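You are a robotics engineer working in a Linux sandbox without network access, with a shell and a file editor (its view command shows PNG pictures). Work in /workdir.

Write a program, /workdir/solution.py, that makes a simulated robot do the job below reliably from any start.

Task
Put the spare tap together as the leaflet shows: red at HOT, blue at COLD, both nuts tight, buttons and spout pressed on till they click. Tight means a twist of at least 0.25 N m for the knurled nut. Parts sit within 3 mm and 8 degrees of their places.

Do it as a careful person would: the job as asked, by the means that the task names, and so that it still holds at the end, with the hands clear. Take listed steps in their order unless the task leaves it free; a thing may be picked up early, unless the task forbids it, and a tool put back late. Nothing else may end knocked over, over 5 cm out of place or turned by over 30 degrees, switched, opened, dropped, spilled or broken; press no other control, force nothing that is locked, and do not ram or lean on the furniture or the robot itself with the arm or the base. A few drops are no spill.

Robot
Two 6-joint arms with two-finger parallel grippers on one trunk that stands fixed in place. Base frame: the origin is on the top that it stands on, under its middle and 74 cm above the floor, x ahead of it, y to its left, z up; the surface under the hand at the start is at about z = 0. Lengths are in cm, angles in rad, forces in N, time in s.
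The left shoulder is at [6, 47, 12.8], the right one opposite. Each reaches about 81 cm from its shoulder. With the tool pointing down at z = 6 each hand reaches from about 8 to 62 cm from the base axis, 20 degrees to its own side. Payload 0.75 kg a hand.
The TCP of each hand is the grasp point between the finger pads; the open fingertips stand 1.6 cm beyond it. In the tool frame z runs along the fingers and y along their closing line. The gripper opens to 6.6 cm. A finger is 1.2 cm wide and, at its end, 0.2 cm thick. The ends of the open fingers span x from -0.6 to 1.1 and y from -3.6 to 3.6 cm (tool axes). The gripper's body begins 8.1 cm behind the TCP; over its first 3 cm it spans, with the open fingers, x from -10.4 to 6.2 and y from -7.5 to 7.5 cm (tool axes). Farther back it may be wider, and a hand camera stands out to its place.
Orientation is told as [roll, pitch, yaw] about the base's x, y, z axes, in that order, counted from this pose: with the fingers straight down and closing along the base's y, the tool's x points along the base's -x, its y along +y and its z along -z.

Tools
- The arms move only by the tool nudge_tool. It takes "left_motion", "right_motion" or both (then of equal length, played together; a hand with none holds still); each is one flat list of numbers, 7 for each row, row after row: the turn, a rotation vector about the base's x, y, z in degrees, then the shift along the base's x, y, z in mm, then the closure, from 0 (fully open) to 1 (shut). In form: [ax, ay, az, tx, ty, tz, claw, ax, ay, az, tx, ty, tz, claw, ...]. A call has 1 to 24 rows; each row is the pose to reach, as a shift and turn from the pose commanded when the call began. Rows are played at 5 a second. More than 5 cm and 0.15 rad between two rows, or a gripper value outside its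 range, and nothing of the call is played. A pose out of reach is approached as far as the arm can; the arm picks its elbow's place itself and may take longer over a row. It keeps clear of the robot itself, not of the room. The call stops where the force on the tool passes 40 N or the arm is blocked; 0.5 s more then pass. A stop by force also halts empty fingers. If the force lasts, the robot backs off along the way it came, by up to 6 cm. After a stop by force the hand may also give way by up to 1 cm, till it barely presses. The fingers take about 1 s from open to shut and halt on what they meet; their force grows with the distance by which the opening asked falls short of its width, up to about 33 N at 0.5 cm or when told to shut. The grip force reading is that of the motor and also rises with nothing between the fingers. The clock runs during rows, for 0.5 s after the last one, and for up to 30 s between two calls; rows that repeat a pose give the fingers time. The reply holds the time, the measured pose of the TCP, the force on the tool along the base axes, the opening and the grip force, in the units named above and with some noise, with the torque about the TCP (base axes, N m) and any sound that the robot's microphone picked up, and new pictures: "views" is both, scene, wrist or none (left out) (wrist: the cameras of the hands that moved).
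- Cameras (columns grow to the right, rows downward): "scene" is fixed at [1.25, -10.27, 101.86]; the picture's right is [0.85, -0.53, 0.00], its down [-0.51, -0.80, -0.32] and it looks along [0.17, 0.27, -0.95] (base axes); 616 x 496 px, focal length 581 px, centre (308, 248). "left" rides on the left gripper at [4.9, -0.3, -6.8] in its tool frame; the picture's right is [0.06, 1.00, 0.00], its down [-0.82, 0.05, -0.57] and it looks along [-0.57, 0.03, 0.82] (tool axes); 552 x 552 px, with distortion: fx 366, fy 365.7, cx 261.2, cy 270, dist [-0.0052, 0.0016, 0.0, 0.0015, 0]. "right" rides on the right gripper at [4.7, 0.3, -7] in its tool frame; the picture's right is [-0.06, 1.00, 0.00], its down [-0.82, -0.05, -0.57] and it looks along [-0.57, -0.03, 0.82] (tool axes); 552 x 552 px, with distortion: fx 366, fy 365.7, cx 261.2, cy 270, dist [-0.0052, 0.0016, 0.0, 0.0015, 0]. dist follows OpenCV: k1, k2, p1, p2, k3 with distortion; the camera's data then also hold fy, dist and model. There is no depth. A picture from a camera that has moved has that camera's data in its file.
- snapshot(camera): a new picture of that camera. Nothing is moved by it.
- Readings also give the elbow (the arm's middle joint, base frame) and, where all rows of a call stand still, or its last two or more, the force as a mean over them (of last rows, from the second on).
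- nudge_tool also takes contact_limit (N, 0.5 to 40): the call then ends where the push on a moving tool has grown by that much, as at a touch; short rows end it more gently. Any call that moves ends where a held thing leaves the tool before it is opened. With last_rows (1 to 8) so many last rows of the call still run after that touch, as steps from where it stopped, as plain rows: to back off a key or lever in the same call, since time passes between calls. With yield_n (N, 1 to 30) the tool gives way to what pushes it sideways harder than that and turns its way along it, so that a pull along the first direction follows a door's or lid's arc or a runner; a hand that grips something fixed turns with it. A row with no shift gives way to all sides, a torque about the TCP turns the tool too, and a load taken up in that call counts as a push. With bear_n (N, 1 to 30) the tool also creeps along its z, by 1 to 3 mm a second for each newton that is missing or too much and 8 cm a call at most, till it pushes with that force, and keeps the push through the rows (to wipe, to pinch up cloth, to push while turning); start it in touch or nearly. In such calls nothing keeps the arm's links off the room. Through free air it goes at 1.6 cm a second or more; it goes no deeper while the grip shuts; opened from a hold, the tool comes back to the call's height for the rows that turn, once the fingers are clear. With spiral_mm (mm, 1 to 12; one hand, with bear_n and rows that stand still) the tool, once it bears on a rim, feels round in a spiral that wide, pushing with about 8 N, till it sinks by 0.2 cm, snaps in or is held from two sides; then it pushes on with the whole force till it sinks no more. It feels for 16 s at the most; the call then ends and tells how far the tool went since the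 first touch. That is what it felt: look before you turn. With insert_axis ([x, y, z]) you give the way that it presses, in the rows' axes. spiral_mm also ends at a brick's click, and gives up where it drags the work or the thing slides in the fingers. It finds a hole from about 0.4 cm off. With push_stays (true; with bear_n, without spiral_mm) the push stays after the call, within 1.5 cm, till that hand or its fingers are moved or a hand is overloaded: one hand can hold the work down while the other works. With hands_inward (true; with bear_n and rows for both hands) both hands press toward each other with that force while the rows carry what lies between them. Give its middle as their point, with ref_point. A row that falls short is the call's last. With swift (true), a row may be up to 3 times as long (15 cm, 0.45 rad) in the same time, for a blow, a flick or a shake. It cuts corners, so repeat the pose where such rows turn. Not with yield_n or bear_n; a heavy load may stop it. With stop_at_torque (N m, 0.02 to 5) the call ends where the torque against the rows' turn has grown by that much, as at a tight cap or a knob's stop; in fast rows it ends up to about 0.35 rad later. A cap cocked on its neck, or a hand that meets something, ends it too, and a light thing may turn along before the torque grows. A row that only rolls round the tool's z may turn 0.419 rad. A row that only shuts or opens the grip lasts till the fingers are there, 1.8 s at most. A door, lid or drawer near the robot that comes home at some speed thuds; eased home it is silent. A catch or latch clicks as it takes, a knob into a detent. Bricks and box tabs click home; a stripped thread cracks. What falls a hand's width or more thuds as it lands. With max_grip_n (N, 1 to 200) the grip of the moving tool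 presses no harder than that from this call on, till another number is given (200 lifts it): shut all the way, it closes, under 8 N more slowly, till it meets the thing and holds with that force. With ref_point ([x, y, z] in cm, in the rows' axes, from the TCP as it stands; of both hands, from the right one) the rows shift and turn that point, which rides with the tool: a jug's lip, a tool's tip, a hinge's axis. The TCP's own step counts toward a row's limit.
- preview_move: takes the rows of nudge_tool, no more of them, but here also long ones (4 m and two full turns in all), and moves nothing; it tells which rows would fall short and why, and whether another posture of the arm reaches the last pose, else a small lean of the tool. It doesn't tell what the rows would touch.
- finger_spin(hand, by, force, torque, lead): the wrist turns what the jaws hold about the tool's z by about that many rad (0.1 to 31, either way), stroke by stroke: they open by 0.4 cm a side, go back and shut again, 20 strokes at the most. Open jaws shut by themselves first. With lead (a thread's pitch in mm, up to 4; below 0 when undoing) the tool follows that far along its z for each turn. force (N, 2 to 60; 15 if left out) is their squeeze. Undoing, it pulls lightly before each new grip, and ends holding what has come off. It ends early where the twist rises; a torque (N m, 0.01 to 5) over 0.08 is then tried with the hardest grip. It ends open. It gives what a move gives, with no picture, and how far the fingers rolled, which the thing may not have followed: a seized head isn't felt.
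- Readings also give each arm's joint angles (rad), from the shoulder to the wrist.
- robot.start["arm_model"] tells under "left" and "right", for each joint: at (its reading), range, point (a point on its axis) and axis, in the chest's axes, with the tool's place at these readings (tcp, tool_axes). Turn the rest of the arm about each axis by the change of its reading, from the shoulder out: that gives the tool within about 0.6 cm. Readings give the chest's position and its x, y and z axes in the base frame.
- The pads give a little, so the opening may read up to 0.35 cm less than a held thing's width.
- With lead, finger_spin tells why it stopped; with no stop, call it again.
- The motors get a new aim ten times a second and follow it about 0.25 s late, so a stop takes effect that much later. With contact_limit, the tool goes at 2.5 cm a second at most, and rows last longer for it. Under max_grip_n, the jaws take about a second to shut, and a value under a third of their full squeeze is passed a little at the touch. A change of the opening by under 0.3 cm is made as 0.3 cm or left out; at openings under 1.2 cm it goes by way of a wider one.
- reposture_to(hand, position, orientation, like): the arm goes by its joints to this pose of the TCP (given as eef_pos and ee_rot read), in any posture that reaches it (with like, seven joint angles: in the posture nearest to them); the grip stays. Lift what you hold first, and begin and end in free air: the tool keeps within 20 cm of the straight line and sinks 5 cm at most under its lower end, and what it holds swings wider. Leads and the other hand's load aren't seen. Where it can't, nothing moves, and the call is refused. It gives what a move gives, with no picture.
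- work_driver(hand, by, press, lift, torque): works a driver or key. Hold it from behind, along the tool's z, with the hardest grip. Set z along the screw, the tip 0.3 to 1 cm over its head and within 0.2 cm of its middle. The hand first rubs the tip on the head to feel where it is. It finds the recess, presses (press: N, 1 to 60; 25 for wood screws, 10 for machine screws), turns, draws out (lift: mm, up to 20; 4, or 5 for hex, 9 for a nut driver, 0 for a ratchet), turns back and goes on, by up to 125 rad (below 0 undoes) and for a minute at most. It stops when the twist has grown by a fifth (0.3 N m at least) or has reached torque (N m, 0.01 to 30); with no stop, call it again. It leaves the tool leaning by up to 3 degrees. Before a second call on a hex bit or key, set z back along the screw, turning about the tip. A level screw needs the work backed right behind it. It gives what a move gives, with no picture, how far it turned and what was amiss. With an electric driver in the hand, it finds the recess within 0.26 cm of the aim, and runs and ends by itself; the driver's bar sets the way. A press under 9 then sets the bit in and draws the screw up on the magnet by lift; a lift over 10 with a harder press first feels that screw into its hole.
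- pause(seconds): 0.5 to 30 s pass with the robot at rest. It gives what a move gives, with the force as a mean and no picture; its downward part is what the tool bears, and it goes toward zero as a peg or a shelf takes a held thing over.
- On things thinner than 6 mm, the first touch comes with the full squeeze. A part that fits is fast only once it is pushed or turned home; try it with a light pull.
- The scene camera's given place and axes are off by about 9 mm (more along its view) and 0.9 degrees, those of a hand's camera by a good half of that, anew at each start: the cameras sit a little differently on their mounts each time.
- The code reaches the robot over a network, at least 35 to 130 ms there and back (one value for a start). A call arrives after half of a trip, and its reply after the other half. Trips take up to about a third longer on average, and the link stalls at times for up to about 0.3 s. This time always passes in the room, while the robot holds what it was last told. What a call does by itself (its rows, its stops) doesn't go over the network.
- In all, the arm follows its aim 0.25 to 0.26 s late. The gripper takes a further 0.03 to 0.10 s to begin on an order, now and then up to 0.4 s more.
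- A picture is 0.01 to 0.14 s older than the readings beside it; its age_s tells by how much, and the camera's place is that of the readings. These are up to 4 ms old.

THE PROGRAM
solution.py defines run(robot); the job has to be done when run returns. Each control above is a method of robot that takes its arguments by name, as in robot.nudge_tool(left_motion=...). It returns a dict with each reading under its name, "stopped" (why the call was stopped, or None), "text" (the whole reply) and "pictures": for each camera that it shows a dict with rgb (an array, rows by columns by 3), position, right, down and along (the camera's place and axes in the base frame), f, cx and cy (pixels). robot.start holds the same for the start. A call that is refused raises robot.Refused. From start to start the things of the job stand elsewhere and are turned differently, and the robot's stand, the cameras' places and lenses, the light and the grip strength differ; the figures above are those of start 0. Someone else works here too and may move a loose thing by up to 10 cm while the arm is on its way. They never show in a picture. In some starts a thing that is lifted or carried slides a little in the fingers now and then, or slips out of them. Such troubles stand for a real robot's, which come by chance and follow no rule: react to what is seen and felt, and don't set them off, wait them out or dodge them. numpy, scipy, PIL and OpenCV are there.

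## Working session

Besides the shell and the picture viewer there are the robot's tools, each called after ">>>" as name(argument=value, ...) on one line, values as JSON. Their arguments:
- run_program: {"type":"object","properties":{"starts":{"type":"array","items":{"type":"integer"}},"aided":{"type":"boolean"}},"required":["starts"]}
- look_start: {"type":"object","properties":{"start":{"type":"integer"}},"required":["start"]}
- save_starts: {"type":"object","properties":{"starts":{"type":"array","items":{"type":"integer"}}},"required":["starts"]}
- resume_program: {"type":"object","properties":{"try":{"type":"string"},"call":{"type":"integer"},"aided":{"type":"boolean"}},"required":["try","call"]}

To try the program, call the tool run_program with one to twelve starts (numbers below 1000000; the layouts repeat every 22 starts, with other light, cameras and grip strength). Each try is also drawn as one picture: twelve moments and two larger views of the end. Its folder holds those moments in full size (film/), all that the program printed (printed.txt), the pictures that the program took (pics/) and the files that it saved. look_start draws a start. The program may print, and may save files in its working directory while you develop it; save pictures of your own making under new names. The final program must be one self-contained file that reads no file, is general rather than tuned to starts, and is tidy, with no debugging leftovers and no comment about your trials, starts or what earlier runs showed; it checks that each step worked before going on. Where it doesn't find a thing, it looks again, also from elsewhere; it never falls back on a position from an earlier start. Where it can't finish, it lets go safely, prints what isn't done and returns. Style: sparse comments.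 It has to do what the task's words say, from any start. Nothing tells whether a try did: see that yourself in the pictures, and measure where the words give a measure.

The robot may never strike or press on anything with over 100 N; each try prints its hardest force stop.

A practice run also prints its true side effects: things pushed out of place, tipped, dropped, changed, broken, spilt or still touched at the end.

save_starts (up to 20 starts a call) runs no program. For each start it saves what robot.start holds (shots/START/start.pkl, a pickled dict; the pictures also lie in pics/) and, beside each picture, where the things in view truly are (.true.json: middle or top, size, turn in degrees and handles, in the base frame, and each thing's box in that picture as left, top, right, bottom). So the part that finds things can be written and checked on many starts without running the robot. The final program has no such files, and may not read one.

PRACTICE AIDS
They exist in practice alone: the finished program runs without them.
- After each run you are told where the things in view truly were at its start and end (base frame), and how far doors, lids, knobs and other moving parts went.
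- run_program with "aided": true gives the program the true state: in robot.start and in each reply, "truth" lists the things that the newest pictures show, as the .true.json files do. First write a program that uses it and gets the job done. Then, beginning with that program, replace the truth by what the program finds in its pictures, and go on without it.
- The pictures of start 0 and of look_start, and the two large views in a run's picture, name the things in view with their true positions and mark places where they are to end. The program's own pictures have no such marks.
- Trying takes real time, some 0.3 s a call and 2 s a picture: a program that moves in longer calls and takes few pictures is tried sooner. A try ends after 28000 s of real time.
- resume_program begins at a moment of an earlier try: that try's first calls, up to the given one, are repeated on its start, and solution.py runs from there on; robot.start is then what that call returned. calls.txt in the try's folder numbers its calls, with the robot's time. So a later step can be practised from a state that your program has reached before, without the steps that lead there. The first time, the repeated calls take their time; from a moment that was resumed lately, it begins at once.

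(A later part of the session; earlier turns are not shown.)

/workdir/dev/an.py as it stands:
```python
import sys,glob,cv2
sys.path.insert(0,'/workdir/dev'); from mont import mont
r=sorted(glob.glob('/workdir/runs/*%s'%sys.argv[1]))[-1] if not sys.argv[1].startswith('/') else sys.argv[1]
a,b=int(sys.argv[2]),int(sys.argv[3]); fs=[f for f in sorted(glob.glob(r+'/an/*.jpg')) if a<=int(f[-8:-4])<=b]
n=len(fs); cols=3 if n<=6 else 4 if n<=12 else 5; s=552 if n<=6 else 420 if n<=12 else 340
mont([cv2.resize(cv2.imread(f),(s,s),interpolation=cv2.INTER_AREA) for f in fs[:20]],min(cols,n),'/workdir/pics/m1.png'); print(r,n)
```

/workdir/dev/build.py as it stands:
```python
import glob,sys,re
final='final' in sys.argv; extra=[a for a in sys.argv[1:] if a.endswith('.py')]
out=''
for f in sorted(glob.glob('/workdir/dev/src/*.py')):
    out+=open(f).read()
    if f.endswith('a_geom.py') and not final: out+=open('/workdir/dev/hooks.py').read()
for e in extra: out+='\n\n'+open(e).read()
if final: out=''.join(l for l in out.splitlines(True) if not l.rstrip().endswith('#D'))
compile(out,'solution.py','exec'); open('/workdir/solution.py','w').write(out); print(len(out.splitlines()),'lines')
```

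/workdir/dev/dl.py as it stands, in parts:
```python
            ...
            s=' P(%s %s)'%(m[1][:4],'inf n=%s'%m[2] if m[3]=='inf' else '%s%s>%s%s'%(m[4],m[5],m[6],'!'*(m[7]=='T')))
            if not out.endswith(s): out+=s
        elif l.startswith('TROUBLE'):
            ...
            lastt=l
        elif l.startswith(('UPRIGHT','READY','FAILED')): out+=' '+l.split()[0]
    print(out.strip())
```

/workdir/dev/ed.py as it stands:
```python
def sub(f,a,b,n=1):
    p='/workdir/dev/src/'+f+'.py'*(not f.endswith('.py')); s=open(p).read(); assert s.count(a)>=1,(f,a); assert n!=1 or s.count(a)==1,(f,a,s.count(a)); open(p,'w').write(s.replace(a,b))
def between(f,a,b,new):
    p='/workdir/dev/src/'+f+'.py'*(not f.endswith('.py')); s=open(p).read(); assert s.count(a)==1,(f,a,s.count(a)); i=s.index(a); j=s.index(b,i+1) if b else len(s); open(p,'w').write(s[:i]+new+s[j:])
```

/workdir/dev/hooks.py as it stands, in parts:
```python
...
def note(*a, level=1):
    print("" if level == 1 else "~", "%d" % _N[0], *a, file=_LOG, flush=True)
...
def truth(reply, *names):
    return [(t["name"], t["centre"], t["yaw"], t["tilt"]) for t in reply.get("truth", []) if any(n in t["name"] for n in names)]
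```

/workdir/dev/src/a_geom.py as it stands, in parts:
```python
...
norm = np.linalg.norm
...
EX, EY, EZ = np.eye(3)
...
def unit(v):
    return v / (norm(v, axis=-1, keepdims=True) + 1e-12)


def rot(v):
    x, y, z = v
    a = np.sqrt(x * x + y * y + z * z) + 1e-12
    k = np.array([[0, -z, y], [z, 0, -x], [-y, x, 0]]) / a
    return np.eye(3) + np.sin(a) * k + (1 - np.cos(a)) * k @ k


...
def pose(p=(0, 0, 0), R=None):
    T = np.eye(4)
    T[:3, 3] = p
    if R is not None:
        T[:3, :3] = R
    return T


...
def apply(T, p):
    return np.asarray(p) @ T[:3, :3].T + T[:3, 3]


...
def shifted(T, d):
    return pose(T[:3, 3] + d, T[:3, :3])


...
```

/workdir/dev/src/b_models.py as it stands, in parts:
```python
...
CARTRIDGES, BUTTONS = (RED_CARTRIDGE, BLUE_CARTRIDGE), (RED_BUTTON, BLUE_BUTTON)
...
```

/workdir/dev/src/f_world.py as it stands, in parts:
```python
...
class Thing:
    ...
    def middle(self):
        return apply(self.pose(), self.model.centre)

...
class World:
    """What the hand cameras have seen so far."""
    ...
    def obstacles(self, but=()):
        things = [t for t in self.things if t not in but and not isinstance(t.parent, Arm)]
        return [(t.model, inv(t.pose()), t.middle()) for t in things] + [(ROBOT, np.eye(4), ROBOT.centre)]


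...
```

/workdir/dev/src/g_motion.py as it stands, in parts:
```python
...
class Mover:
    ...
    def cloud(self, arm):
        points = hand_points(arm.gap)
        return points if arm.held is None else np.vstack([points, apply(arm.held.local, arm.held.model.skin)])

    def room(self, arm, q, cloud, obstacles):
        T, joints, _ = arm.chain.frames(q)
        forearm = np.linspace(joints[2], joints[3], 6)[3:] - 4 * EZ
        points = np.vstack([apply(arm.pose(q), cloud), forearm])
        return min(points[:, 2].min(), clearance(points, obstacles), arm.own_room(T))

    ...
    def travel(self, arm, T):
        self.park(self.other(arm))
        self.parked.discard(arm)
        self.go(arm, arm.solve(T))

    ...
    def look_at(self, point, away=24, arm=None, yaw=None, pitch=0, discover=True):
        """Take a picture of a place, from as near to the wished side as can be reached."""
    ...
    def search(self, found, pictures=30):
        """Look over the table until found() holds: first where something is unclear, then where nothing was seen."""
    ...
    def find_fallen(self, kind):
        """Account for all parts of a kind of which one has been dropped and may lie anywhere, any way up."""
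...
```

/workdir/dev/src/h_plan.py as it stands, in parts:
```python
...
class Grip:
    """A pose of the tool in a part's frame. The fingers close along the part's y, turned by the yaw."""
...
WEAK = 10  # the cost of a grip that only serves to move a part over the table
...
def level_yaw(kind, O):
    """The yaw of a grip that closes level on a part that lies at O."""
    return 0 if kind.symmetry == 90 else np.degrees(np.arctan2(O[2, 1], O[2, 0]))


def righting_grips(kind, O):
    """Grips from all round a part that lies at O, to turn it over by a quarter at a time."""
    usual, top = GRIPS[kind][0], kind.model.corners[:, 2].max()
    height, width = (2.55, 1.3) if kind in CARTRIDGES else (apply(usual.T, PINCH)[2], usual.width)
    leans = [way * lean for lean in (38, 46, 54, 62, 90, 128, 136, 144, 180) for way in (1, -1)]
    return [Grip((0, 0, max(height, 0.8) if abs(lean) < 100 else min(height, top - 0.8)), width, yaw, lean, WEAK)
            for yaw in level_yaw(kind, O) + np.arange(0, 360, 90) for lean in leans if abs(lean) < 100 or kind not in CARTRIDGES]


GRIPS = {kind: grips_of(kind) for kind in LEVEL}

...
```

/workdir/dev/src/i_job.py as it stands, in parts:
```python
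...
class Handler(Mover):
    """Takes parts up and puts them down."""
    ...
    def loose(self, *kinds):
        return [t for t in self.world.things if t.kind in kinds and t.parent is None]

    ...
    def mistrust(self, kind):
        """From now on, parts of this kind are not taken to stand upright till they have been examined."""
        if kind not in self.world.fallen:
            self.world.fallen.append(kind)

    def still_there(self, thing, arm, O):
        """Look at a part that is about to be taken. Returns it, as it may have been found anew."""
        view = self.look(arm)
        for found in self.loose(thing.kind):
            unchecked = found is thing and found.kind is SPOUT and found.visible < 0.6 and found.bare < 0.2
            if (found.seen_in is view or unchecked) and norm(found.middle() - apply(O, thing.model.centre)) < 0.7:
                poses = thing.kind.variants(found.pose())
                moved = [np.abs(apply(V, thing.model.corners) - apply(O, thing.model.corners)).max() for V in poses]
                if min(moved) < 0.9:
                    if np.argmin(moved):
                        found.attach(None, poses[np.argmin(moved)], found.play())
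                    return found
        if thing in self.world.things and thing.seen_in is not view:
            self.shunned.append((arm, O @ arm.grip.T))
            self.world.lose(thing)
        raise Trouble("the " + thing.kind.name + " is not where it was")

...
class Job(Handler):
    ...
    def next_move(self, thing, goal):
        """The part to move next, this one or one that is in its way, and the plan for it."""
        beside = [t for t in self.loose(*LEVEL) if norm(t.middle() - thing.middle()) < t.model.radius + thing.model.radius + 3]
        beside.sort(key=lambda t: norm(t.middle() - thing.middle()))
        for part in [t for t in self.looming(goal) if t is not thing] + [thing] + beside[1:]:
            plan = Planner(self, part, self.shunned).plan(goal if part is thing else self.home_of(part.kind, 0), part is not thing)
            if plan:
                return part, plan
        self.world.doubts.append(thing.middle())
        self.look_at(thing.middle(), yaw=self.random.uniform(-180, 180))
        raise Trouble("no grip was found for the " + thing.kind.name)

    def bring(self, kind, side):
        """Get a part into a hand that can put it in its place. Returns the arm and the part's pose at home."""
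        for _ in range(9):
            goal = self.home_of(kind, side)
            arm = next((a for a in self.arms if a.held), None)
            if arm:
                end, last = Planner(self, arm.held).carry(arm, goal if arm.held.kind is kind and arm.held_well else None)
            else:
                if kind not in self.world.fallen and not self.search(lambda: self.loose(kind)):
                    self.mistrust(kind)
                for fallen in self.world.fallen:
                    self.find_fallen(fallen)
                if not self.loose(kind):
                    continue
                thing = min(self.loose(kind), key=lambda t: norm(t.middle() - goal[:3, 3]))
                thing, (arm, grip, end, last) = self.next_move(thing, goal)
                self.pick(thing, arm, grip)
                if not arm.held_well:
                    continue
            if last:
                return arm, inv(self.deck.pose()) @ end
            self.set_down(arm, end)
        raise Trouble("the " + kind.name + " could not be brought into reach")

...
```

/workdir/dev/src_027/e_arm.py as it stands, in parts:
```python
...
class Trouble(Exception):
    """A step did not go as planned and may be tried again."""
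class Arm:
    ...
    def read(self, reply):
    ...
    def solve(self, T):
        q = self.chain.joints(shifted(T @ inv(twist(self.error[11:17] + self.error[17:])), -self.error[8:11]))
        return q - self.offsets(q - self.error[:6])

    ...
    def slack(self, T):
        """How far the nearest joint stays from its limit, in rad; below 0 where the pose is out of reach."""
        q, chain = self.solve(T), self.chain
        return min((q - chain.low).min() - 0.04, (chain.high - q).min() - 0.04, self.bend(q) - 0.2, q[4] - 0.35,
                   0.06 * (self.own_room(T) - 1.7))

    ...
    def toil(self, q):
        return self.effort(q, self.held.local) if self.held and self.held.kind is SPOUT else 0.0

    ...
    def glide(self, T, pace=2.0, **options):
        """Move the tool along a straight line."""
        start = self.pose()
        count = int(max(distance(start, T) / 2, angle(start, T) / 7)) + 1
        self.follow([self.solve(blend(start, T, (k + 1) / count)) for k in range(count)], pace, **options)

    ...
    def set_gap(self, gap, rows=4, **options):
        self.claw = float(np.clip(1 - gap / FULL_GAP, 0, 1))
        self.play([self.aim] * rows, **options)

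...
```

```bash
cd /workdir; grep -v '^~' runs/031_start5/log.txt | grep -E "red button|TEXT" | cut -c1-170 | head -40; grep -v '^~' runs/031_start4/log.txt | awk '$1>=273 && $1<=307' | cut -c1-150 | head -20;  python dev/an.py 031_start5 290 300
```

```text
 28 new red button [19.06 21.93  0.58] yaw -0 tilt 0 q 0.89 trust 0.63
 32 new red button [42.91 10.18  0.59] yaw -0 tilt 0 q 0.69 trust 0.46
 153 TEXT nudge_tool ['stopped in row 1 (right hand): the held thing left the tool; the commanded pose is now the measured one']
 268 pick red button left [-0.08  0.1   0.91 -0.26  0.42 -0.28] [-0.2  0.6  2.5]
 272 DROP red button table [22.37  0.26  7.16] tilt 21
 273 remove red button [22.39  0.27  7.14]
 274 UPRIGHT red button
 295 new red button [21.21 -0.02  0.58] yaw -0 tilt 0 q 0.65 trust 0.61
 298   no fit red button vis 1.00 bare 0.02 q 0.27 n 4 d 34
 323   no fit red button vis 0.90 bare 0.00 q 0.36 n 5 d 23
 323 remove red button [21.24 -0.01  0.58]
 323 new red button [21.6  -0.15  0.58] yaw 1 tilt 0 q 0.57 trust 0.46
 323 plan red button [43.15 10.3   0.59] 22 132 cost 5.9 ('left', 0, array([16.5,  3. ,  0. ]), 0, False, False)
 325   no fit red button vis 1.00 bare 1.00 q 0.00 n 0 d 18
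 325 remove red button [43.15 10.3   0.59]
 325 TROUBLE the red button is not where it was
 328   saw red button q 0.49 n 15 chi 31 d 15 [-4.52  0.5   0.2  -0.    0.03 -5.8 ]
 330   no fit red button vis 1.00 bare 0.05 q 0.42 n 13 d 15
 332 examined red button [21.14 -0.17  0.89] yaw -145 tilt 86 merit 3.2 q 0.95 3 ['red button']
 332 remove red button [21.11 -0.02  0.61]
 332 TRUTH [('red button', [20.6, -0.2, 1.0], 129.0, 85)]
 566   no fit red button vis 1.00 bare 0.00 q 0.70 n 6 d 48
 650 TEXT nudge_tool ['stopped in row 4 (left hand): the held thing left the tool; the commanded pose is now the measured one']
 273 DROP flange deck [33.8  10.48 11.19] tilt 85
 274 remove flange [33.84 10.45 11.12]
 282 examined flange [ 18.46 -14.26   2.37] yaw -48 tilt 84 merit -2.2 q 0.16 3 ['nut']
 282 TRUTH [('spout flange', [38.7, 5.2, 4.7], -175.0, 180)]
 289 examined flange [ 19.35 -14.25   2.27] yaw 105 tilt 91 merit -2.1 q 0.18 3 ['nut']
 289 TRUTH [('spout flange', [38.7, 5.2, 4.7], -175.0, 180)]
 296 examined flange [19.47 -6.58  4.35] yaw -58 tilt 94 merit -5.6 q 0.19 3 ['blue cartridge']
 296 TRUTH [('spout flange', [38.7, 5.2, 4.7], -175.0, 180)]
 307 examined flange [38.61  5.42  4.72] yaw -16 tilt 179 merit 21.9 q 0.83 3 []
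 307   -> False True [38.61  5.42  4.72] 179
 307 TRUTH [('spout flange', [38.7, 5.2, 4.7], -175.0, 180)]
 307 plan flange [38.61  5.42  4.72] 11 56 cost 36.3 ('left', -144, array([ 9.56, 13.18,  2.7 ]), 90, False, False)
/workdir/runs/031_start5 3
```

View /workdir/pics/m1.png

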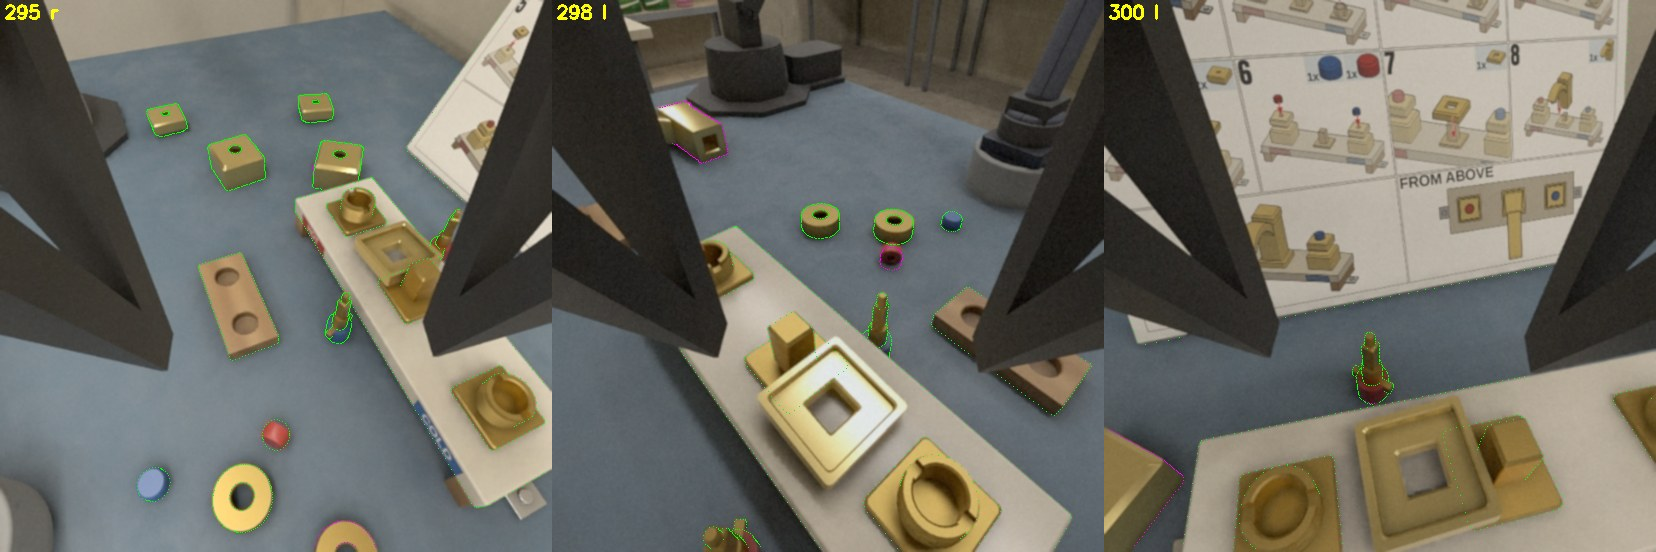

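```bash
cd /workdir; cat > /tmp/e3.py <<'EOF'
exec(open('/workdir/dev/ed.py').read())
between('h_plan','''    leans = [way * lean for lean in (38''','GRIPS = {','''    ways = list(itertools.product(range(0, 360, 90), (38, 46, 54, 62, 90, 128, 136, 144, 180)))
    if kind.symmetry != 90:
        ways += [(yaw, lean) for yaw in range(0, 360, 18) if yaw % 90 for lean in (90, 180)]
    return [Grip((0, 0, max(height, 0.8) if lean < 100 else min(height, top - 0.8)), width, level_yaw(kind, O) + yaw,
                 side * lean, WEAK, 1.2)
            for yaw, lean in ways for side in (1, -1) if lean < 100 or kind not in CARTRIDGES]


''')
sub('i_job','''            self.world.fallen.append(kind)
''','''            self.world.fallen.append(kind)
            for thing in self.loose(kind):
                thing.fresh = True
''')
sub('i_job','''        self.world.doubts.append(thing.middle())
        self.look_at(''','''        thing.fresh |= thing.askew
        self.look_at(''')
between('i_job','''                if kind not in self.world.fallen and not''','''                thing, (arm, grip, end, last)''','''                thing = min(self.locate(kind), key=lambda t: norm(t.middle() - goal[:3, 3]))
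''')
sub('i_job','''    def still_there(''','''    def locate(self, kind):
        """The loose parts of a kind, after searching for them and for anything that has been dropped."""
        world = self.world
        for _ in range(3):
            for fallen in world.fallen:
                self.find_fallen(fallen)
            if kind not in world.fallen and not self.search(lambda: self.loose(kind)):
                self.mistrust(kind)
            parts = [t for t in self.loose(kind) if not (t.fresh and kind in world.fallen)]
            if parts:
                return parts
        raise Trouble("the " + kind.name + " was not found")

    def still_there(''')
EOF
python /tmp/e3.py; python dev/build.py; sed -n '/def bring/,/could not be brought/p' dev/src/i_job.py
```

```text
2390 lines
    def bring(self, kind, side):
        """Get a part into a hand that can put it in its place. Returns the arm and the part's pose at home."""
        for _ in range(9):
            goal = self.home_of(kind, side)
            arm = next((a for a in self.arms if a.held), None)
            if arm:
                end, last = Planner(self, arm.held).carry(arm, goal if arm.held.kind is kind and arm.held_well else None)
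            else:
                thing = min(self.locate(kind), key=lambda t: norm(t.middle() - goal[:3, 3]))
                thing, (arm, grip, end, last) = self.next_move(thing, goal)
                self.pick(thing, arm, grip)
                if not arm.held_well:
                    continue
            if last:
                return arm, inv(self.deck.pose()) @ end
            self.set_down(arm, end)
        raise Trouble("the " + kind.name + " could not be brought into reach")
```

```bash
cd /workdir; cat > dev/x_chaos.py <<'EOF'
_pick, _rec, _look = Handler.pick, World.recognise, World.look
_rng, _last = [], []
def _chaos(self, thing, arm, grip):
    _pick(self, thing, arm, grip)
    if not _rng: _rng.append(np.random.default_rng(int(abs(self.robot.start["left_eef_pos"][0] * 1000 + self.robot.start["right_eef_pos"][1] * 100)) + 1))
    rng = _rng[0]
    if rng.uniform() < 0.25 and not arm.held.askew and arm.held:
        start = arm.pose()
        for _ in range(200):
            to = apply(self.deck.pose(), (0, rng.choice([-10, 0, 10]), 0)) - start[:3, 3]
            T = pose(start[:3, 3] + unit(to * [1, 1, 0]) * rng.uniform(0, 14) + rng.uniform(0, 8) * EZ) @ pose(R=rot(rng.normal(0, .35, 3)) @ start[:3, :3])
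            if arm.slack(T) > .05 and self.room(arm, arm.solve(T), self.cloud(arm), self.world.obstacles()) > 1.0 and arm.toil(arm.solve(T)) < .92:
                self.travel(arm, T); break
        note("DROP", arm.held.kind.name, "chaos", arm.held.middle())
        with suppress(Trouble): arm.set_gap(6.6)
        arm.glide(shifted(arm.pose(), 3 * EZ)); arm.set_gap(0, rows=7)
        raise Trouble("chaos")
def _rec2(self, kind, patches):
    _rec(self, kind, patches); note("TRUTH", truth(_last[0].reply, kind.name))
def _look2(self, arm, discover=True):
    _last[:] = [arm]; return _look(self, arm, discover)
Handler.pick, World.recognise, World.look = _chaos, _rec2, _look2
EOF
python dev/build.py dev/x_chaos.py; sed -i "s/elif l.startswith(('UPRIGHT','READY','FAILED')): out+=' '+l.split()\[0\]/elif l.startswith(('UPRIGHT','READY','FAILED','GAVE')): out+=' '+l.split()[0]\n        elif l.startswith('CHECKPOINT'): out+=' #'+l.split()[1]/; s/if not out.endswith(s): out+=s/if not out.endswith(s) and not (m[7]=='T' and m[3]!='inf'): out+=s/" dev/dl.py
```

```text
2414 lines
```

>>> run_program(starts=[13,15,17,18,24,44], aided=true)

```text
start 13: the program ran to its end; ended at 4563 s after 2294 calls; force stops 0; side effects: none; picture: runs/032_start13/film.png
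truly, at the start (base frame, cm): red cartridge middle [9.8, 19.4, 3.2], turned -111.0 degrees; valve cover middle [27.4, 7.3, 1.7], turned -4.0 degrees; square handle middle [31.6, 27.5, 1.1], turned -85.0 degrees; blue cartridge middle [26.0, -2.1, 3.2], turned 6.0 degrees; valve cover middle [44.5, 11.9, 1.7], turned -31.0 degrees; square handle middle [56.3, 38.0, 1.1], turned 111.0 degrees; spout flange middle [19.2, -18.2, 0.7], turned 52.0 degrees; knurled nut middle [11.5, 4.1, 0.8], turned -152.0 degrees; red button middle [18.4, 19.8, 0.6], turned 88.0 degrees; knurled nut middle [23.2, -10.8, 0.8], turned -178.0 degrees; blue button middle [16.2, 31.5, 0.6], turned -104.0 degrees; tap spout middle [40.4, -31.8, 2.1], turned -159.0 degrees; spout stand middle [37.8, -21.7, 1.7], turned -91.0 degrees; cartridge stand middle [21.5, 12.0, 0.7], turned -90.0 degrees; leaflet middle [60.6, 10.0, 13.3], turned -92.0 degrees
truly, at the end (base frame, cm): red cartridge middle [35.0, 15.0, 7.7], turned -90.0 degrees; valve cover middle [27.4, 7.3, 1.7], turned -4.0 degrees; square handle middle [31.6, 27.5, 1.1], turned -85.0 degrees; blue cartridge middle [17.6, -3.4, 1.1], turned -60.0 degrees; valve cover middle [44.5, 11.9, 1.7], turned -31.0 degrees; square handle middle [56.3, 38.0, 1.1], turned 111.0 degrees; spout flange middle [19.2, -18.2, 0.7], turned 52.0 degrees; knurled nut middle [11.5, 4.1, 0.8], turned -152.0 degrees; red button middle [18.4, 19.8, 0.6], turned 88.0 degrees; knurled nut middle [23.2, -10.8, 0.8], turned -178.0 degrees; blue button middle [16.2, 31.5, 0.6], turned -104.0 degrees; tap spout middle [40.4, -31.8, 2.1], turned -159.0 degrees; spout stand middle [37.8, -21.7, 1.7], turned -91.0 degrees
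Stopped because the blue cartridge could not be brought into reach. Not done: blue cartridge at COLD, nut at HOT, nut at COLD, cover at HOT, cover at COLD, handle at HOT, handle at COLD, red button at HOT, blue button at COLD, flange, spout

start 15: the program ran to its end; ended at 2826 s after 1514 calls; force stops 0; side effects: none; picture: runs/032_start15/film.png
truly, at the start (base frame, cm): red cartridge middle [34.9, 25.5, 3.2], turned -131.0 degrees; valve cover middle [51.2, 36.4, 1.7], turned 119.0 degrees; square handle middle [23.8, 23.3, 1.1], turned 29.0 degrees; blue cartridge middle [49.4, -4.2, 3.2], turned -157.0 degrees; valve cover middle [48.2, 11.2, 1.7], turned -123.0 degrees; square handle middle [25.8, 42.5, 1.1], turned -151.0 degrees; spout flange middle [32.1, -6.4, 0.7], turned 178.0 degrees; knurled nut middle [21.9, 1.4, 0.8], turned 90.0 degrees; red button middle [19.8, 15.8, 0.6], turned 57.0 degrees; knurled nut middle [22.1, -15.0, 0.8], turned 58.0 degrees; blue button middle [30.8, 31.0, 0.6], turned -51.0 degrees; tap spout middle [47.1, -23.2, 6.5], turned -119.0 degrees; cartridge stand middle [26.5, 12.0, 0.7], turned -90.0 degrees; leaflet middle [64.6, 5.4, 13.3], turned -91.0 degrees; spout stand middle [49.7, -24.8, 1.7], turned -119.0 degrees
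truly, at the end (base frame, cm): valve cover middle [40.0, -5.0, 5.7], turned -180.0 degrees; square handle middle [40.0, 15.0, 8.8], turned 0.0 degrees; valve cover middle [39.9, 15.0, 5.7], turned 180.0 degrees; square handle middle [40.0, -5.0, 8.8], turned -90.0 degrees; spout flange middle [40.0, 5.0, 4.7], turned -180.0 degrees; red button middle [40.0, 15.0, 10.6], turned 147.0 degrees; blue button middle [40.0, -4.9, 10.6], turned 126.0 degrees; tap spout middle [35.0, 5.0, 10.8], turned -90.0 degrees; spout stand middle [49.7, -24.8, 1.7], turned -119.0 degrees

start 17: the program ran to its end; ended at 3392 s after 1912 calls; force stops 0; side effects: none; picture: runs/032_start17/film.png
truly, at the start (base frame, cm): red cartridge middle [28.2, -1.5, 3.2], turned 127.0 degrees; valve cover middle [29.8, 33.1, 1.7], turned -30.0 degrees; square handle middle [49.5, 21.6, 1.1], turned 62.0 degrees; blue cartridge middle [42.9, 2.6, 3.2], turned 29.0 degrees; valve cover middle [30.7, 21.8, 1.7], turned -94.0 degrees; square handle middle [12.4, 10.9, 1.1], turned 69.0 degrees; spout flange middle [11.8, -20.7, 0.7], turned 40.0 degrees; knurled nut middle [24.2, -7.4, 0.8], turned 15.0 degrees; red button middle [26.0, 11.0, 0.6], turned 105.0 degrees; knurled nut middle [21.9, -21.8, 0.8], turned -147.0 degrees; blue button middle [20.3, 29.9, 0.6], turned -113.0 degrees; tap spout middle [23.6, -34.7, 2.1], turned 15.0 degrees; cartridge stand middle [21.5, 2.0, 0.7], turned -90.0 degrees; spout stand middle [33.8, -35.4, 1.7], turned -93.0 degrees; leaflet middle [61.5, -8.6, 13.3], turned -90.0 degrees
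truly, at the end (base frame, cm): valve cover middle [35.0, -15.0, 5.7], turned 90.0 degrees; square handle middle [35.0, 5.0, 8.8], turned 90.0 degrees; valve cover middle [35.1, 4.9, 5.7], turned -180.0 degrees; square handle middle [35.0, -14.9, 8.8], turned 90.0 degrees; spout flange middle [35.0, -4.9, 4.7], turned 90.0 degrees; red button middle [35.0, 5.0, 10.6], turned -142.0 degrees; blue button middle [35.0, -14.9, 10.6], turned 86.0 degrees; tap spout middle [30.0, -5.0, 10.8], turned -90.0 degrees; spout stand middle [33.8, -35.4, 1.7], turned -93.0 degrees

start 18: the program ran to its end; ended at 1877 s after 1161 calls; force stops 0; side effects: none; picture: runs/032_start18/film.png
truly, at the start (base frame, cm): red cartridge middle [44.2, 1.0, 3.2], turned -78.0 degrees; valve cover middle [36.0, 28.2, 1.7], turned -125.0 degrees; square handle middle [34.3, 18.8, 1.1], turned 54.0 degrees; blue cartridge middle [43.5, -14.3, 3.2], turned 120.0 degrees; valve cover middle [44.1, -7.1, 1.7], turned -111.0 degrees; square handle middle [3.4, 12.8, 1.1], turned 11.0 degrees; spout flange middle [8.7, -3.1, 0.7], turned 180.0 degrees; knurled nut middle [25.7, -13.4, 0.8], turned 67.0 degrees; red button middle [27.5, 9.9, 0.6], turned -73.0 degrees; knurled nut middle [16.8, -11.8, 0.8], turned 154.0 degrees; blue button middle [23.3, 18.4, 0.6], turned 179.0 degrees; tap spout middle [43.2, -40.2, 2.1], turned 101.0 degrees; cartridge stand middle [21.5, 2.0, 0.7], turned -90.0 degrees; leaflet middle [59.5, 6.2, 13.3], turned -91.0 degrees; spout stand middle [45.8, -33.4, 1.7], turned -108.0 degrees
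truly, at the end (base frame, cm): valve cover middle [35.0, -14.9, 5.7], turned -90.0 degrees; square handle middle [35.0, 5.0, 8.8], turned 90.0 degrees; valve cover middle [35.0, 5.0, 5.7], turned 0.0 degrees; square handle middle [35.0, -14.9, 8.8], turned 0.0 degrees; spout flange middle [34.9, -5.0, 4.7], turned -90.0 degrees; red button middle [35.0, 5.0, 10.6], turned 46.0 degrees; blue button middle [35.0, -14.9, 10.6], turned -152.0 degrees; tap spout middle [30.0, -5.0, 10.8], turned -90.0 degrees; spout stand middle [45.8, -33.4, 1.7], turned -108.0 degrees
Stopped because the spout did not click. Not done: spout

start 24: the program ran to its end; ended at 1636 s after 964 calls; force stops 0; side effects: none; picture: runs/032_start24/film.png
truly, at the start (base frame, cm): red cartridge middle [25.4, -24.2, 3.2], turned -1.0 degrees; valve cover middle [11.8, 5.3, 1.7], turned 149.0 degrees; square handle middle [14.8, -11.3, 1.1], turned -115.0 degrees; blue cartridge middle [17.4, -2.1, 3.2], turned -158.0 degrees; valve cover middle [49.8, 24.1, 1.7], turned -41.0 degrees; square handle middle [32.3, 13.8, 1.1], turned 90.0 degrees; spout flange middle [14.7, -27.1, 0.7], turned -102.0 degrees; knurled nut middle [34.0, -10.3, 0.8], turned -174.0 degrees; red button middle [28.6, 6.8, 0.6], turned 118.0 degrees; knurled nut middle [25.5, -15.3, 0.8], turned -85.0 degrees; blue button middle [27.4, 23.8, 0.6], turned 107.0 degrees; tap spout middle [30.7, -45.8, 2.6], turned -102.0 degrees; spout stand middle [35.5, -37.4, 1.7], turned -87.0 degrees; leaflet middle [58.6, -17.2, 13.3], turned -84.0 degrees
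truly, at the end (base frame, cm): valve cover middle [40.0, -20.0, 5.7], turned 90.0 degrees; square handle middle [40.0, -20.0, 8.8], turned -180.0 degrees; valve cover middle [40.0, 0.1, 5.7], turned -90.0 degrees; square handle middle [40.0, 0.0, 8.8], turned -90.0 degrees; spout flange middle [40.0, -9.9, 4.7], turned -180.0 degrees; red button middle [40.0, 0.0, 10.6], turned 121.0 degrees; blue button middle [40.0, -20.0, 10.6], turned 137.0 degrees; tap spout middle [35.0, -10.0, 10.8], turned -90.0 degrees; spout stand middle [35.8, -36.5, 1.7], turned -88.0 degrees

start 44: the program ran to its end; ended at 1730 s after 998 calls; force stops 0; side effects: none; picture: runs/032_start44/film.png
truly, at the start (base frame, cm): red cartridge middle [14.1, 32.8, 3.2], turned 42.0 degrees; valve cover middle [43.0, 20.9, 1.7], turned -93.0 degrees; square handle middle [16.1, 22.0, 1.1], turned 5.0 degrees; blue cartridge middle [42.9, 29.1, 3.2], turned -32.0 degrees; valve cover middle [51.2, 46.7, 1.7], turned -111.0 degrees; square handle middle [34.9, 36.5, 1.1], turned 139.0 degrees; spout flange middle [16.3, -5.7, 0.7], turned 72.0 degrees; knurled nut middle [13.0, 2.6, 0.8], turned 42.0 degrees; red button middle [37.5, 26.3, 0.6], turned 93.0 degrees; knurled nut middle [26.0, -9.1, 0.8], turned 59.0 degrees; blue button middle [22.5, 32.9, 0.6], turned 128.0 degrees; tap spout middle [38.2, -7.7, 4.3], turned 172.0 degrees; spout stand middle [37.7, -22.0, 1.7], turned -90.0 degrees; cartridge stand middle [21.5, 12.0, 0.7], turned -90.0 degrees; leaflet middle [59.6, 13.2, 13.3], turned -93.0 degrees
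truly, at the end (base frame, cm): valve cover middle [35.1, 15.1, 5.7], turned -90.0 degrees; square handle middle [35.0, 15.0, 8.8], turned 0.0 degrees; valve cover middle [35.0, -5.1, 5.7], turned 90.0 degrees; square handle middle [34.9, -4.9, 8.8], turned 0.0 degrees; spout flange middle [35.0, 4.9, 4.7], turned 90.0 degrees; red button middle [35.0, 15.0, 10.6], turned 118.0 degrees; blue button middle [34.9, -5.0, 10.6], turned 15.0 degrees; tap spout middle [30.0, 5.0, 10.8], turned -90.0 degrees; spout stand middle [37.7, -22.0, 1.7], turned -90.0 degrees
```

```bash
cd /workdir; python dev/dl.py 032 | cut -c1-900
```

```text
== /032_start13 Stopped because the blue cartridge could not be brought into reach. Not done: blue cartridge at COLD, nut at HOT, nut at COLD, cover at HOT, cover at COLD, handle at HOT, handle at COLD, red button at HOT, blue button at COLD, flange, spout

#0 #1
89 blue cartridge chaos: [92 chaos] | 102 blue t105/104 z1.0 e0.7 m7.3 q0.90 flat P(blue r90>90) | 137 blue t105/104 z1.0 e0.6 m7.9 q0.91 flat P(blue l-90>90) | 173 blue t105/104 z1.0 e0.7 m6.8 q0.84 flat P(blue l-90>90) | 210 blue t105/105 z1.0 e0.7 m7.3 q0.87 flat P(blue l-90>90) | 242 blue t106/104 z1.0 e0.8 m6.8 q0.84 flat P(blue l-90>90) | 275 blue t105/105 z1.0 e0.8 m7.2 q0.88 flat P(blue l-90>90) | 308 blue t106/104 z1.0 e0.9 m6.7 q0.86 flat P(blue l-90>90) | 342 blue t105/104 z1.0 e0.9 m6.7 q0.85 flat P(blue l-90>90) | 377 blue t106/105 z1.0 e1.1 m6.9 q0.86 flat P(blue l-90>90) [402 blue cartridge could not be brought into reach] | 410 blue t105/104 z1.0 e1.0 m6.9 q0.85 flat P(blue l-90>90) | 439 blue t106/105 z1.0 e1.1 m6.9 q0.84 flat P(blue l-90>90) | 471 blue t106/104 z1.0 e1.1 m6.9 q0.87 flat P(blue l-90>90) | 510 blue t105/105 z1.0 e1.2 m6.7 q0.83 flat P(blue l-90>90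) | 548 
== /032_start15 
#0 #1 #2
190 nut chaos: [193 chaos] | 201 nut t0/0 z1.0 e0.6 m11.3 q0.92 flat | 212 nut t91/90 z2.2 e0.5 m8.7 q0.90 flat P(nut l-90>90) [227 fingers did not get round nut] P(nut l90>90) | 261 nut t90/90 z2.2 e0.2 m11.0 q0.94 flat P(nut r38>0) | 295 nut t1/0 z1.1 e0.5 m11.8 q0.93 flat #3 #4 #5
578 cover chaos: [581 chaos] | 590 cove t0/0 z1.6 e0.6 m30.7 q0.91 flat [601 arm was stopped] [603 cover slipped out] | 612 cove t0/0 z1.6 e0.6 m26.9 q0.93 flat
628 cover chaos: [631 chaos] | 640 cove t180/180 z1.5 e0.7 m35.1 q0.93 flat P(cove l-144>90) | 672 cove t90/90 z2.7 e0.3 m20.7 q0.89 flat P(cove r90>90) | 712 cove t90/90 z2.6 e0.3 m24.5 q0.92 flat P(cove r38>0) | 747 cove t2/0 z1.6 e0.4 m27.2 q0.92 flat #6 #7 #8
904 red button chaos: [907 chaos] | 917 red  t177/180 z0.5 e0.2 m3.4 q0.83 flat P(red  r136>101) | 959 red  t85/85 z0.8 e0.3 m3.2 q0.95 flat P(red  r90>90) | 993 red  t85/85 z0.9 e0.3 m3.3 q0.94 flat P(red  l46>11) | 1031 red  t0/0 z0.6 e0.1 m3.8 q0.94 flat #9 #10
1148 flange chaos: [1151 chaos] | 1163 flan t180/180 z0.8 e0.3 m20.7 q0.90 flat P(flan l-144>90) | 1197 flan t179/180 z0.9 e0.3 m19.7 q0.90 flat P(flan r-144>90) [1217 flange has moved in fingers] | 1238 flan t91/90 z2.6 e0.2 m13.3 q0.77 flat P(flan r90>90) | 1274 flan t90/90 z2.7 e0.2 m12.3 q0.77 flat P(flan r-46>0) | 1309 flan t1/0 z0.7 e0.3 m21.3 q0.88 flat
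1326 flange chaos: [1329 chaos] | 1338 flan t0/0 z0.8 e0.3 m20.6 q0.81 flat #11 [1448 spout has moved in fingers]
== /032_start17 
#0
62 red cartridge chaos: [65 chaos] | 74 red  t98/98 z0.8 e0.4 m7.3 q0.89 flat P(red  l-90>90) | 108 red  t97/97 z0.8 e0.3 m6.5 q0.87 flat P(red  r62>90) | 146 red  t98/97 z0.8 e0.2 m7.4 q0.84 flat P(red  r54>11) | 176 red  t0/0 z3.2 e0.2 m5.8 q0.89 flat
191 red cartridge chaos: [194 chaos] | 206 red  t99/98 z0.8 e0.2 m7.3 q0.83 flat P(red  r54>11) | 248 red  t0/0 z3.2 e0.1 m6.3 q0.93 flat #1 #2 [472 nut does not go on] [476 arm was stopped] | 489 nut t0/0 z1.0 e0.4 m11.4 q0.91 flat | 499 nut t0/0 z1.0 e0.4 m11.3 q0.91 flat #3
616 nut chaos: [619 chaos] | 629 nut t179/180 z0.9 e0.2 m9.3 q0.85 flat P(nut r136>101) [633 nut is not where it was] | 643 nut t179/180 z0.9 e0.3 m9.6 q0.84 flat P(nut r-144>90) | 680 nut t90/90 z2.1 e0.2 m9.9 q0.91 flat P(nut r-90>90) | 713 nut t93/90 z2.2 e0.2 m10.6 q0.83 flat P(nut r90>90) | 752 nut t179/180 z0.9 e0.1 m10.4 q0.90 flat P(nut l136>101) [756 there is no room to take nut] P(nut r-144>90) | 800 nut t92/89 z2.2 e0.2 m8.6 q0.88 flat P(nut r46>11) | 837 nut t180/180 z0.9 e0.2 m10.5 q0.91 flat P(nut r-144>90) | 879 nut t90/90 z2.1 e0.2 m10.9 q0.93 flat P(nut r128>90) | 922 nut t90/90 z2.1 e0.1 m10.3 q0.89 flat P(nut r-90>90) | 955 nut t93/90 z2.2 e0.2 m10.6 q0.83 flat P(nut r90>90) | 993 nut t90/90 z2.1 e0.1 m11.1 q0.95 flat P(nut r-90>90) | 1027 nut t89/90 z2.1 e0.1 m10.4 q0.94 flat P(nut l-54>11) | 1066 nut t0/0 z1.0 e0.2 m11.7 q0.95 flat #4 #5 P(cove l0>0) [1306 arm was st
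1543 blue button chaos: [1546 chaos] | 1555 blue t1/0 z0.6 e0.2 m3.2 q0.90 flat P(blue l0>0)
1568 blue button chaos: [1571 chaos] | 1580 blue t179/180 z0.4 e0.2 m3.2 q0.87 flat P(blue l136>101) | 1616 blue t91/90 z0.9 e0.1 m3.3 q0.93 flat P(blue r90>90) | 1654 blue t85/85 z1.0 e0.1 m3.2 q0.93 flat P(blue r46>11) | 1692 blue t1/0 z0.6 e0.0 m3.2 q0.91 flat #10 #11 P(spou r90>90)
1787 spout chaos: [1790 chaos] | 1800 spou t89/89 z2.2 e0.2 m77.1 q0.87 flat [1818 spout has moved in fingers] | 1838 spou t89/89 z2.2 e0.2 m72.1 q0.86 flat
== /032_start18 Stopped because the spout did not click. Not done: spout

#0
51 red cartridge chaos: [54 chaos] | 63 red  t100/100 z0.8 e0.2 m7.5 q0.87 flat P(red  l90>90) | 97 red  t99/99 z0.7 e0.3 m6.8 q0.86 flat P(red  l54>11) | 135 red  t0/0 z3.2 e0.3 m4.1 q0.87 flat #1 #2 #3 #4 #5 P(cove l0>0)
511 cover chaos: [514 chaos] | 525 cove t56/56 z3.1 e0.3 m35.1 q0.92 prop #6
601 handle chaos: [604 chaos] | 612 hand t1/0 z1.1 e0.4 m20.2 q0.93 flat | 621 hand t1/0 z1.1 e0.3 m17.1 q0.89 flat #7 P(hand l0>0) #8 #9 P(blue l0>0) #10
864 flange chaos: [867 chaos] | 878 flan t1/0 z0.7 e0.3 m19.4 q0.93 flat #11 [1000 spout did not click] GAVE
== /032_start24 
#0 #1 #2
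121 nut chaos: [124 chaos] | 132 nut t0/0 z1.0 e0.4 m10.8 q0.93 flat | 149 nut t121/120 z2.3 e0.3 m4.1 q0.91 prop P(nut r136>101) | 180 nut t90/90 z2.3 e0.4 m9.2 q0.94 flat [193 nut has moved in fingers]
219 nut chaos: [222 chaos] | 232 nut t32/32 z2.0 e0.3 m9.7 q0.87 prop [237 there is no room to take nut] #3 P(nut r46>11) | 366 nut t0/0 z1.1 e0.4 m10.5 q0.90 flat #4 #5 #6 #7 #8 #9 P(blue l0>0) #10 #11 [812 arm was stopped] | 824 spou t89/89 z2.6 e0.4 m66.5 q0.83 prop [879 spout has moved in fingers] | 899 spou t89/89 z2.2 e0.4 m63.0 q0.84 flat
== /032_start44 
#0 #1 P(spou r-8>35) #2 #3 #4 #5 #6 #7 [494 arm was stopped] | 504 hand t0/0 z1.1 e0.3 m20.7 q0.92 flat
516 handle chaos: [519 chaos] | 528 hand t180/180 z1.2 e0.3 m16.2 q0.91 flat P(hand l136>101) | 558 hand t0/0 z1.0 e0.1 m13.7 q0.92 flat #8 #9
641 blue button chaos: [644 chaos] | 653 blue t179/180 z0.4 e0.3 m3.0 q0.85 flat P(blue l136>101) | 682 blue t85/85 z0.9 e0.2 m2.8 q0.95 flat P(blue l-90>90) | 720 blue t1/0 z0.5 e0.2 m3.6 q0.92 flat
733 blue button chaos: [736 chaos] | 745 blue t90/90 z0.9 e0.2 m2.8 q0.91 flat P(blue l-90>90) | 787 blue t85/85 z0.9 e0.2 m2.9 q0.94 flat P(blue r46>11) | 823 blue t1/0 z0.6 e0.2 m3.3 q0.90 flat #10
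863 flange chaos: [866 chaos] | 875 flan t1/0 z0.8 e0.2 m20.2 q0.87 flat
892 flange chaos: [895 chaos] | 904 flan t6/6 z5.1 e0.1 m11.4 q0.91 prop #11
```

```bash
cd /workdir; grep -v '^~' runs/032_start18/log.txt | awk '$1>=935 && $1<=1040' | grep -v "no fit" | sed 's/  */ /g' | cut -c1-170; grep "lower" runs/032_start18/log.txt | awk '$2>=960 && $2<=1002' | sed 's/  */ /g' | cut -c1-120; grep "heard" runs/032_start18/log.txt | cut -c1-100
```

```text
 937 refind best 53 q 0.72 plain 53 q 0.72
 937 held True [ 0.51 -0.05 -1.59 0.31 -0.08 -0.06] 4.08 q 0.72
 943 entry spout [ 0.21 -0.1 26.44 0.53 0.01 0.42]
 948 lowered spout [-0.11 4.74 23.37 1.69 -0.36 0.15] [-0.8 -2.8 6.6]
 949 refind best 49 q 0.65 plain 47 q 0.64
 949 held True [ 0.33 0.04 -1.79 0.33 -3.09 0.11] 4.08 q 0.64
 952 refind best 53 q 0.67 plain 52 q 0.67
 952 held True [ 0.44 0.03 -1.71 0.36 -4.11 0.14] 4.08 q 0.67
 957 entry spout [ 0.12 -0.14 28.45 0.51 -0.21 -0.6 ]
 970 lowered spout [ 0.7 2.42 3.28 2.04 -0.91 -0.1 ] [ -4.4 -12.9 16.4]
 971 refind best 56 q 0.68 plain 54 q 0.67
 971 held True [ 0.34 0.03 -1.91 0.46 -7.33 0.2 ] 4.08 q 0.67
 972 TEXT nudge_tool ['heard: snap']
 976 placed spout True [ 0.21 -0.1 2.81 0.09 -0.17 -0.14]
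 998 pressed spout left -0.03 [-1.5 -3.2 35.8] 0
 1000 TROUBLE the spout did not click
 1020 pressed spout left -0.05 [-0.5 -1.4 37.5] 0
 1022 TROUBLE the spout did not click
~ 960 right lower 1.20 of 2.82 [-0.08 -0.03 1.66] F [ 2.7 -0.1 -0.4] gap 4.08
~ 961 right lower 1.60 of 2.82 [-0.07 -0.03 1.29] F [ 1.2 -1.4 -1. ] gap 4.08
~ 962 right lower 2.00 of 2.82 [-0.06 0.01 0.85] F [-0.2 -0.3 -1.5] gap 4.08
~ 963 right lower 2.40 of 2.82 [-0.08 -0.04 0.39] F [ 0.5 0.2 -1.9] gap 4.08
~ 964 right lower 2.80 of 2.82 [-0.01 0.01 0.32] F [-0.7 -3.2 2.9] gap 4.08
~ 965 right lower 3.20 of 2.82 [0. 0.01 0.31] F [-0.4 -6.3 6.5] gap 4.08
~ 966 right lower 3.60 of 2.82 [0. 0.01 0.3 ] F [-2.4 -8. 9.5] gap 4.08
~ 967 right lower 3.85 of 2.82 [0.01 0.02 0.28] F [ -3. -11.4 12. ] gap 4.08
~ 968 right lower 4.10 of 2.82 [-0.02 0.05 0.27] F [ -3.1 -11.2 13.3] gap 4.08
~ 969 right lower 4.35 of 2.82 [-0.01 0.06 0.26] F [ -3.9 -12.3 14.5] gap 4.08
~ 970 right lower 4.60 of 2.82 [-0.01 0.08 0.25] F [ -4.4 -12.9 16.4] gap 4.08
~ 985 right lower 0.30 of 0.36 [ 0.07 -0.04 -0.06] F [-3.3 -6.2 0.7] gap 0.0
~ 986 right lower 0.60 of 0.36 [ 0.07 -0.04 -0.07] F [1.6 2.1 9.6] gap 0.0
~ 987 right lower 0.85 of 0.36 [ 0.07 -0.04 -0.07] F [ 3.2 3.1 15.1] gap 0.0
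~ 988 right lower 1.10 of 0.36 [ 0.07 -0.05 -0.06] F [ 3.1 3.4 16.6] gap 0.0
~ 989 right lower 1.35 of 0.36 [ 0.06 -0.06 -0.06] F [ 3.1 3.5 17.3] gap 0.0
~ 990 right lower 1.60 of 0.36 [ 0.06 -0.07 -0.06] F [ 3.6 4.2 20.4] gap 0.0
~ 991 right lower 1.85 of 0.36 [ 0.05 -0.08 -0.06] F [ 2.3 3.4 21.2] gap 0.0
~ 992 right lower 2.10 of 0.36 [ 0.05 -0.08 -0.05] F [ 3.1 2.9 22.5] gap 0.0
~ 993 right lower 2.35 of 0.36 [ 0.05 -0.09 -0.06] F [-0.2 -0.8 24.6] gap 0.0
~ 994 right lower 2.60 of 0.36 [ 0.05 -0.09 -0.05] F [-0.5 0.1 25.4] gap 0.0
~ 995 right lower 2.85 of 0.36 [ 0.05 -0.09 -0.04] F [ 1.8 2.6 29.3] gap 0.0
~ 996 right lower 3.10 of 0.36 [ 0.05 -0.09 -0.04] F [ 0.8 0.3 31.3] gap 0.0
~ 997 right lower 3.35 of 0.36 [ 0.05 -0.1 -0.03] F [ 0.9 1. 33.2] gap 0.0
~ 998 right lower 3.60 of 0.36 [ 0.05 -0.1 -0.03] F [-1.5 -3.2 35.8] gap 0.0
 786 TEXT nudge_tool ['heard: snap']
 844 TEXT nudge_tool ['heard: snap']
 972 TEXT nudge_tool ['heard: snap']
```

```bash
cd /workdir; grep -v '^~' runs/032_start17/log.txt | awk '$1>=320 && $1<=490' | grep -v "no fit" | sed 's/  */ /g' | cut -c1-150
```

```text
 320 held True [-1.64 0.02 -2.73 -0.92 -0.31 0.34] 0.69 q 0.86
 323 held True [-1.63 -0.03 -2.72 -0.6 0. 0.12] 0.69 q 0.93
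 330 entry blue cartridge [ 0.15 -0.2 13.86 0.35 1.13 0.06]
 335 lowered blue cartridge [ 0.57 -0.42 1.17 0.04 0.11 0.27] [-2. -2.4 14.4]
 336 held True [-1.52 -0.02 -2.98 -0.55 -0.22 0.41] 0.69 q 0.91
 341 placed blue cartridge True [ 0.41 -0.4 0.23 0.19 0.22 -0.01]
 341 CHECKPOINT 2
 341 plan nut [24.38 -7.31 0.79] 119 132 cost 0.7 ('left', 0, array([35.17, 5.13, 5.48]), 0, True, False)
 354 pick nut left [-0.02 -0.43 0.33 0.07 -0.1 -0.26] [-3.4 9.4 -0.8]
 355 gap 3.93 26.9
 359 held True [ 0.61 -0.07 -0.9 -0.01 0.1 0.15] 3.93 q 0.85
 362 held True [ 0.84 -0.07 -1.27 -0.1 0.34 -0.01] 3.93 q 0.82
 371 entry nut [-0.38 0.27 56.05 -0.58 0.41 -0.03]
 386 lowered nut [-2.23 -0.87 4.88 -0.48 0.44 -0.24] [ 1.3 2. 13.5]
 387 refind best 70 q 0.90 plain 44 q 0.69
 387 held True [ 2.13 -0.06 -2.95 -0.47 7.87 -0.06] 3.89 q 0.90
 390 held True [ 2.11 -0.07 -2.91 -0.36 8.25 -0.07] 3.89 q 0.86
 392 entry nut [ 0.28 -0.01 12.5 0.17 -0.14 0.16]
 397 lowered nut [-0.68 -0.48 4.7 0.02 0.36 0.28] [-1.2 2.1 13.1]
 398 refind best 74 q 0.91 plain 33 q 0.58
 398 held True [ 2.45 -0.08 -3.54 -0.14 16.92 -0.51] 3.89 q 0.91
 401 held True [ 2.4 -0.08 -3.5 -0.09 17.37 -0.43] 3.89 q 0.93
 410 entry nut [ 0.82 -0.16 56.17 -0.4 0.37 0.15]
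 423 lowered nut [-1.03 -0.35 10.52 -0.42 0.59 -0.11] [-1.5 3. 12.8]
 424 held True [ 2.38 -0.09 -3.46 -0.15 17.47 -0.38] 3.89 q 0.83
 427 held True [ 2.45 -0.1 -3.54 -0.17 17.87 -0.29] 3.89 q 0.86
 430 entry nut [-0.61 0.03 15.13 0.55 -0.62 -0.13]
 432 lowered nut [-1.84 -0.74 11.62 0.12 -0.15 -0.06] [0.4 0.9 7.8]
 433 held True [ 2.45 -0.09 -3.55 -0.16 18. -0.22] 3.89 q 0.85
 436 held True [ 2.48 -0.11 -3.59 -0.18 17.98 -0.24] 3.89 q 0.87
 438 entry nut [ 0.01 0.65 17.15 0.08 0.05 0.26]
 444 lowered nut [-0.9 -0.35 4.86 -0.54 0.48 0. ] [-2.6 4.6 15.3]
 445 saw nut q 0.86 n 78 chi 47 d 10 [ 1.22 0.62 0.44 4.14 -7.37 0.44]
 445 held True [ 2.53 -0.05 -3.9 -0.36 26.29 -0.91] 3.89 q 0.86
 448 held True [ 2.66 -0.07 -4.14 -0.36 26.7 -0.65] 3.89 q 0.94
 456 entry nut [ 0.17 -0.92 56.71 -0.16 0.4 -0.02]
 470 lowered nut [-1. -1.37 11.12 -0.79 0.69 0.14] [-5. 5.5 14.2]
 471 held True [ 2.75 -0.1 -4.25 -0.28 26.89 -0.51] 3.89 q 0.91
 472 TROUBLE the nut does not go on
 475 saw nut q 0.98 n 106 chi 58 d 10 [ 0.07 0.05 -3.77 0.44 -0.64 0.13]
 475 held True [ 4.55 -0.09 -1.09 -0.25 27.65 -0.66] 3.89 q 0.98
 476 TEXT nudge_tool ['stopped in row 5 (left hand): the held thing left the tool; the commanded pose is now the measured one']
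 476 TROUBLE the arm was stopped
 476 remove nut [10.27 -7.53 2.09]
 489 examined nut [ 22.16 -21.74 1.03] yaw 0 tilt 0 merit 11.4 q 0.91 3 ['nut']
 489 remove nut [ 22.15 -21.75 0.8 ]
 489 -> True False [ 22.16 -21.74 0.8 ] 0
 489 TRUTH [('knurled nut', [10.7, -9.0, 0.8], 8.0, 0), ('knurled nut', [21.9, -21.8, 0.8], -147.0, 0)]
```

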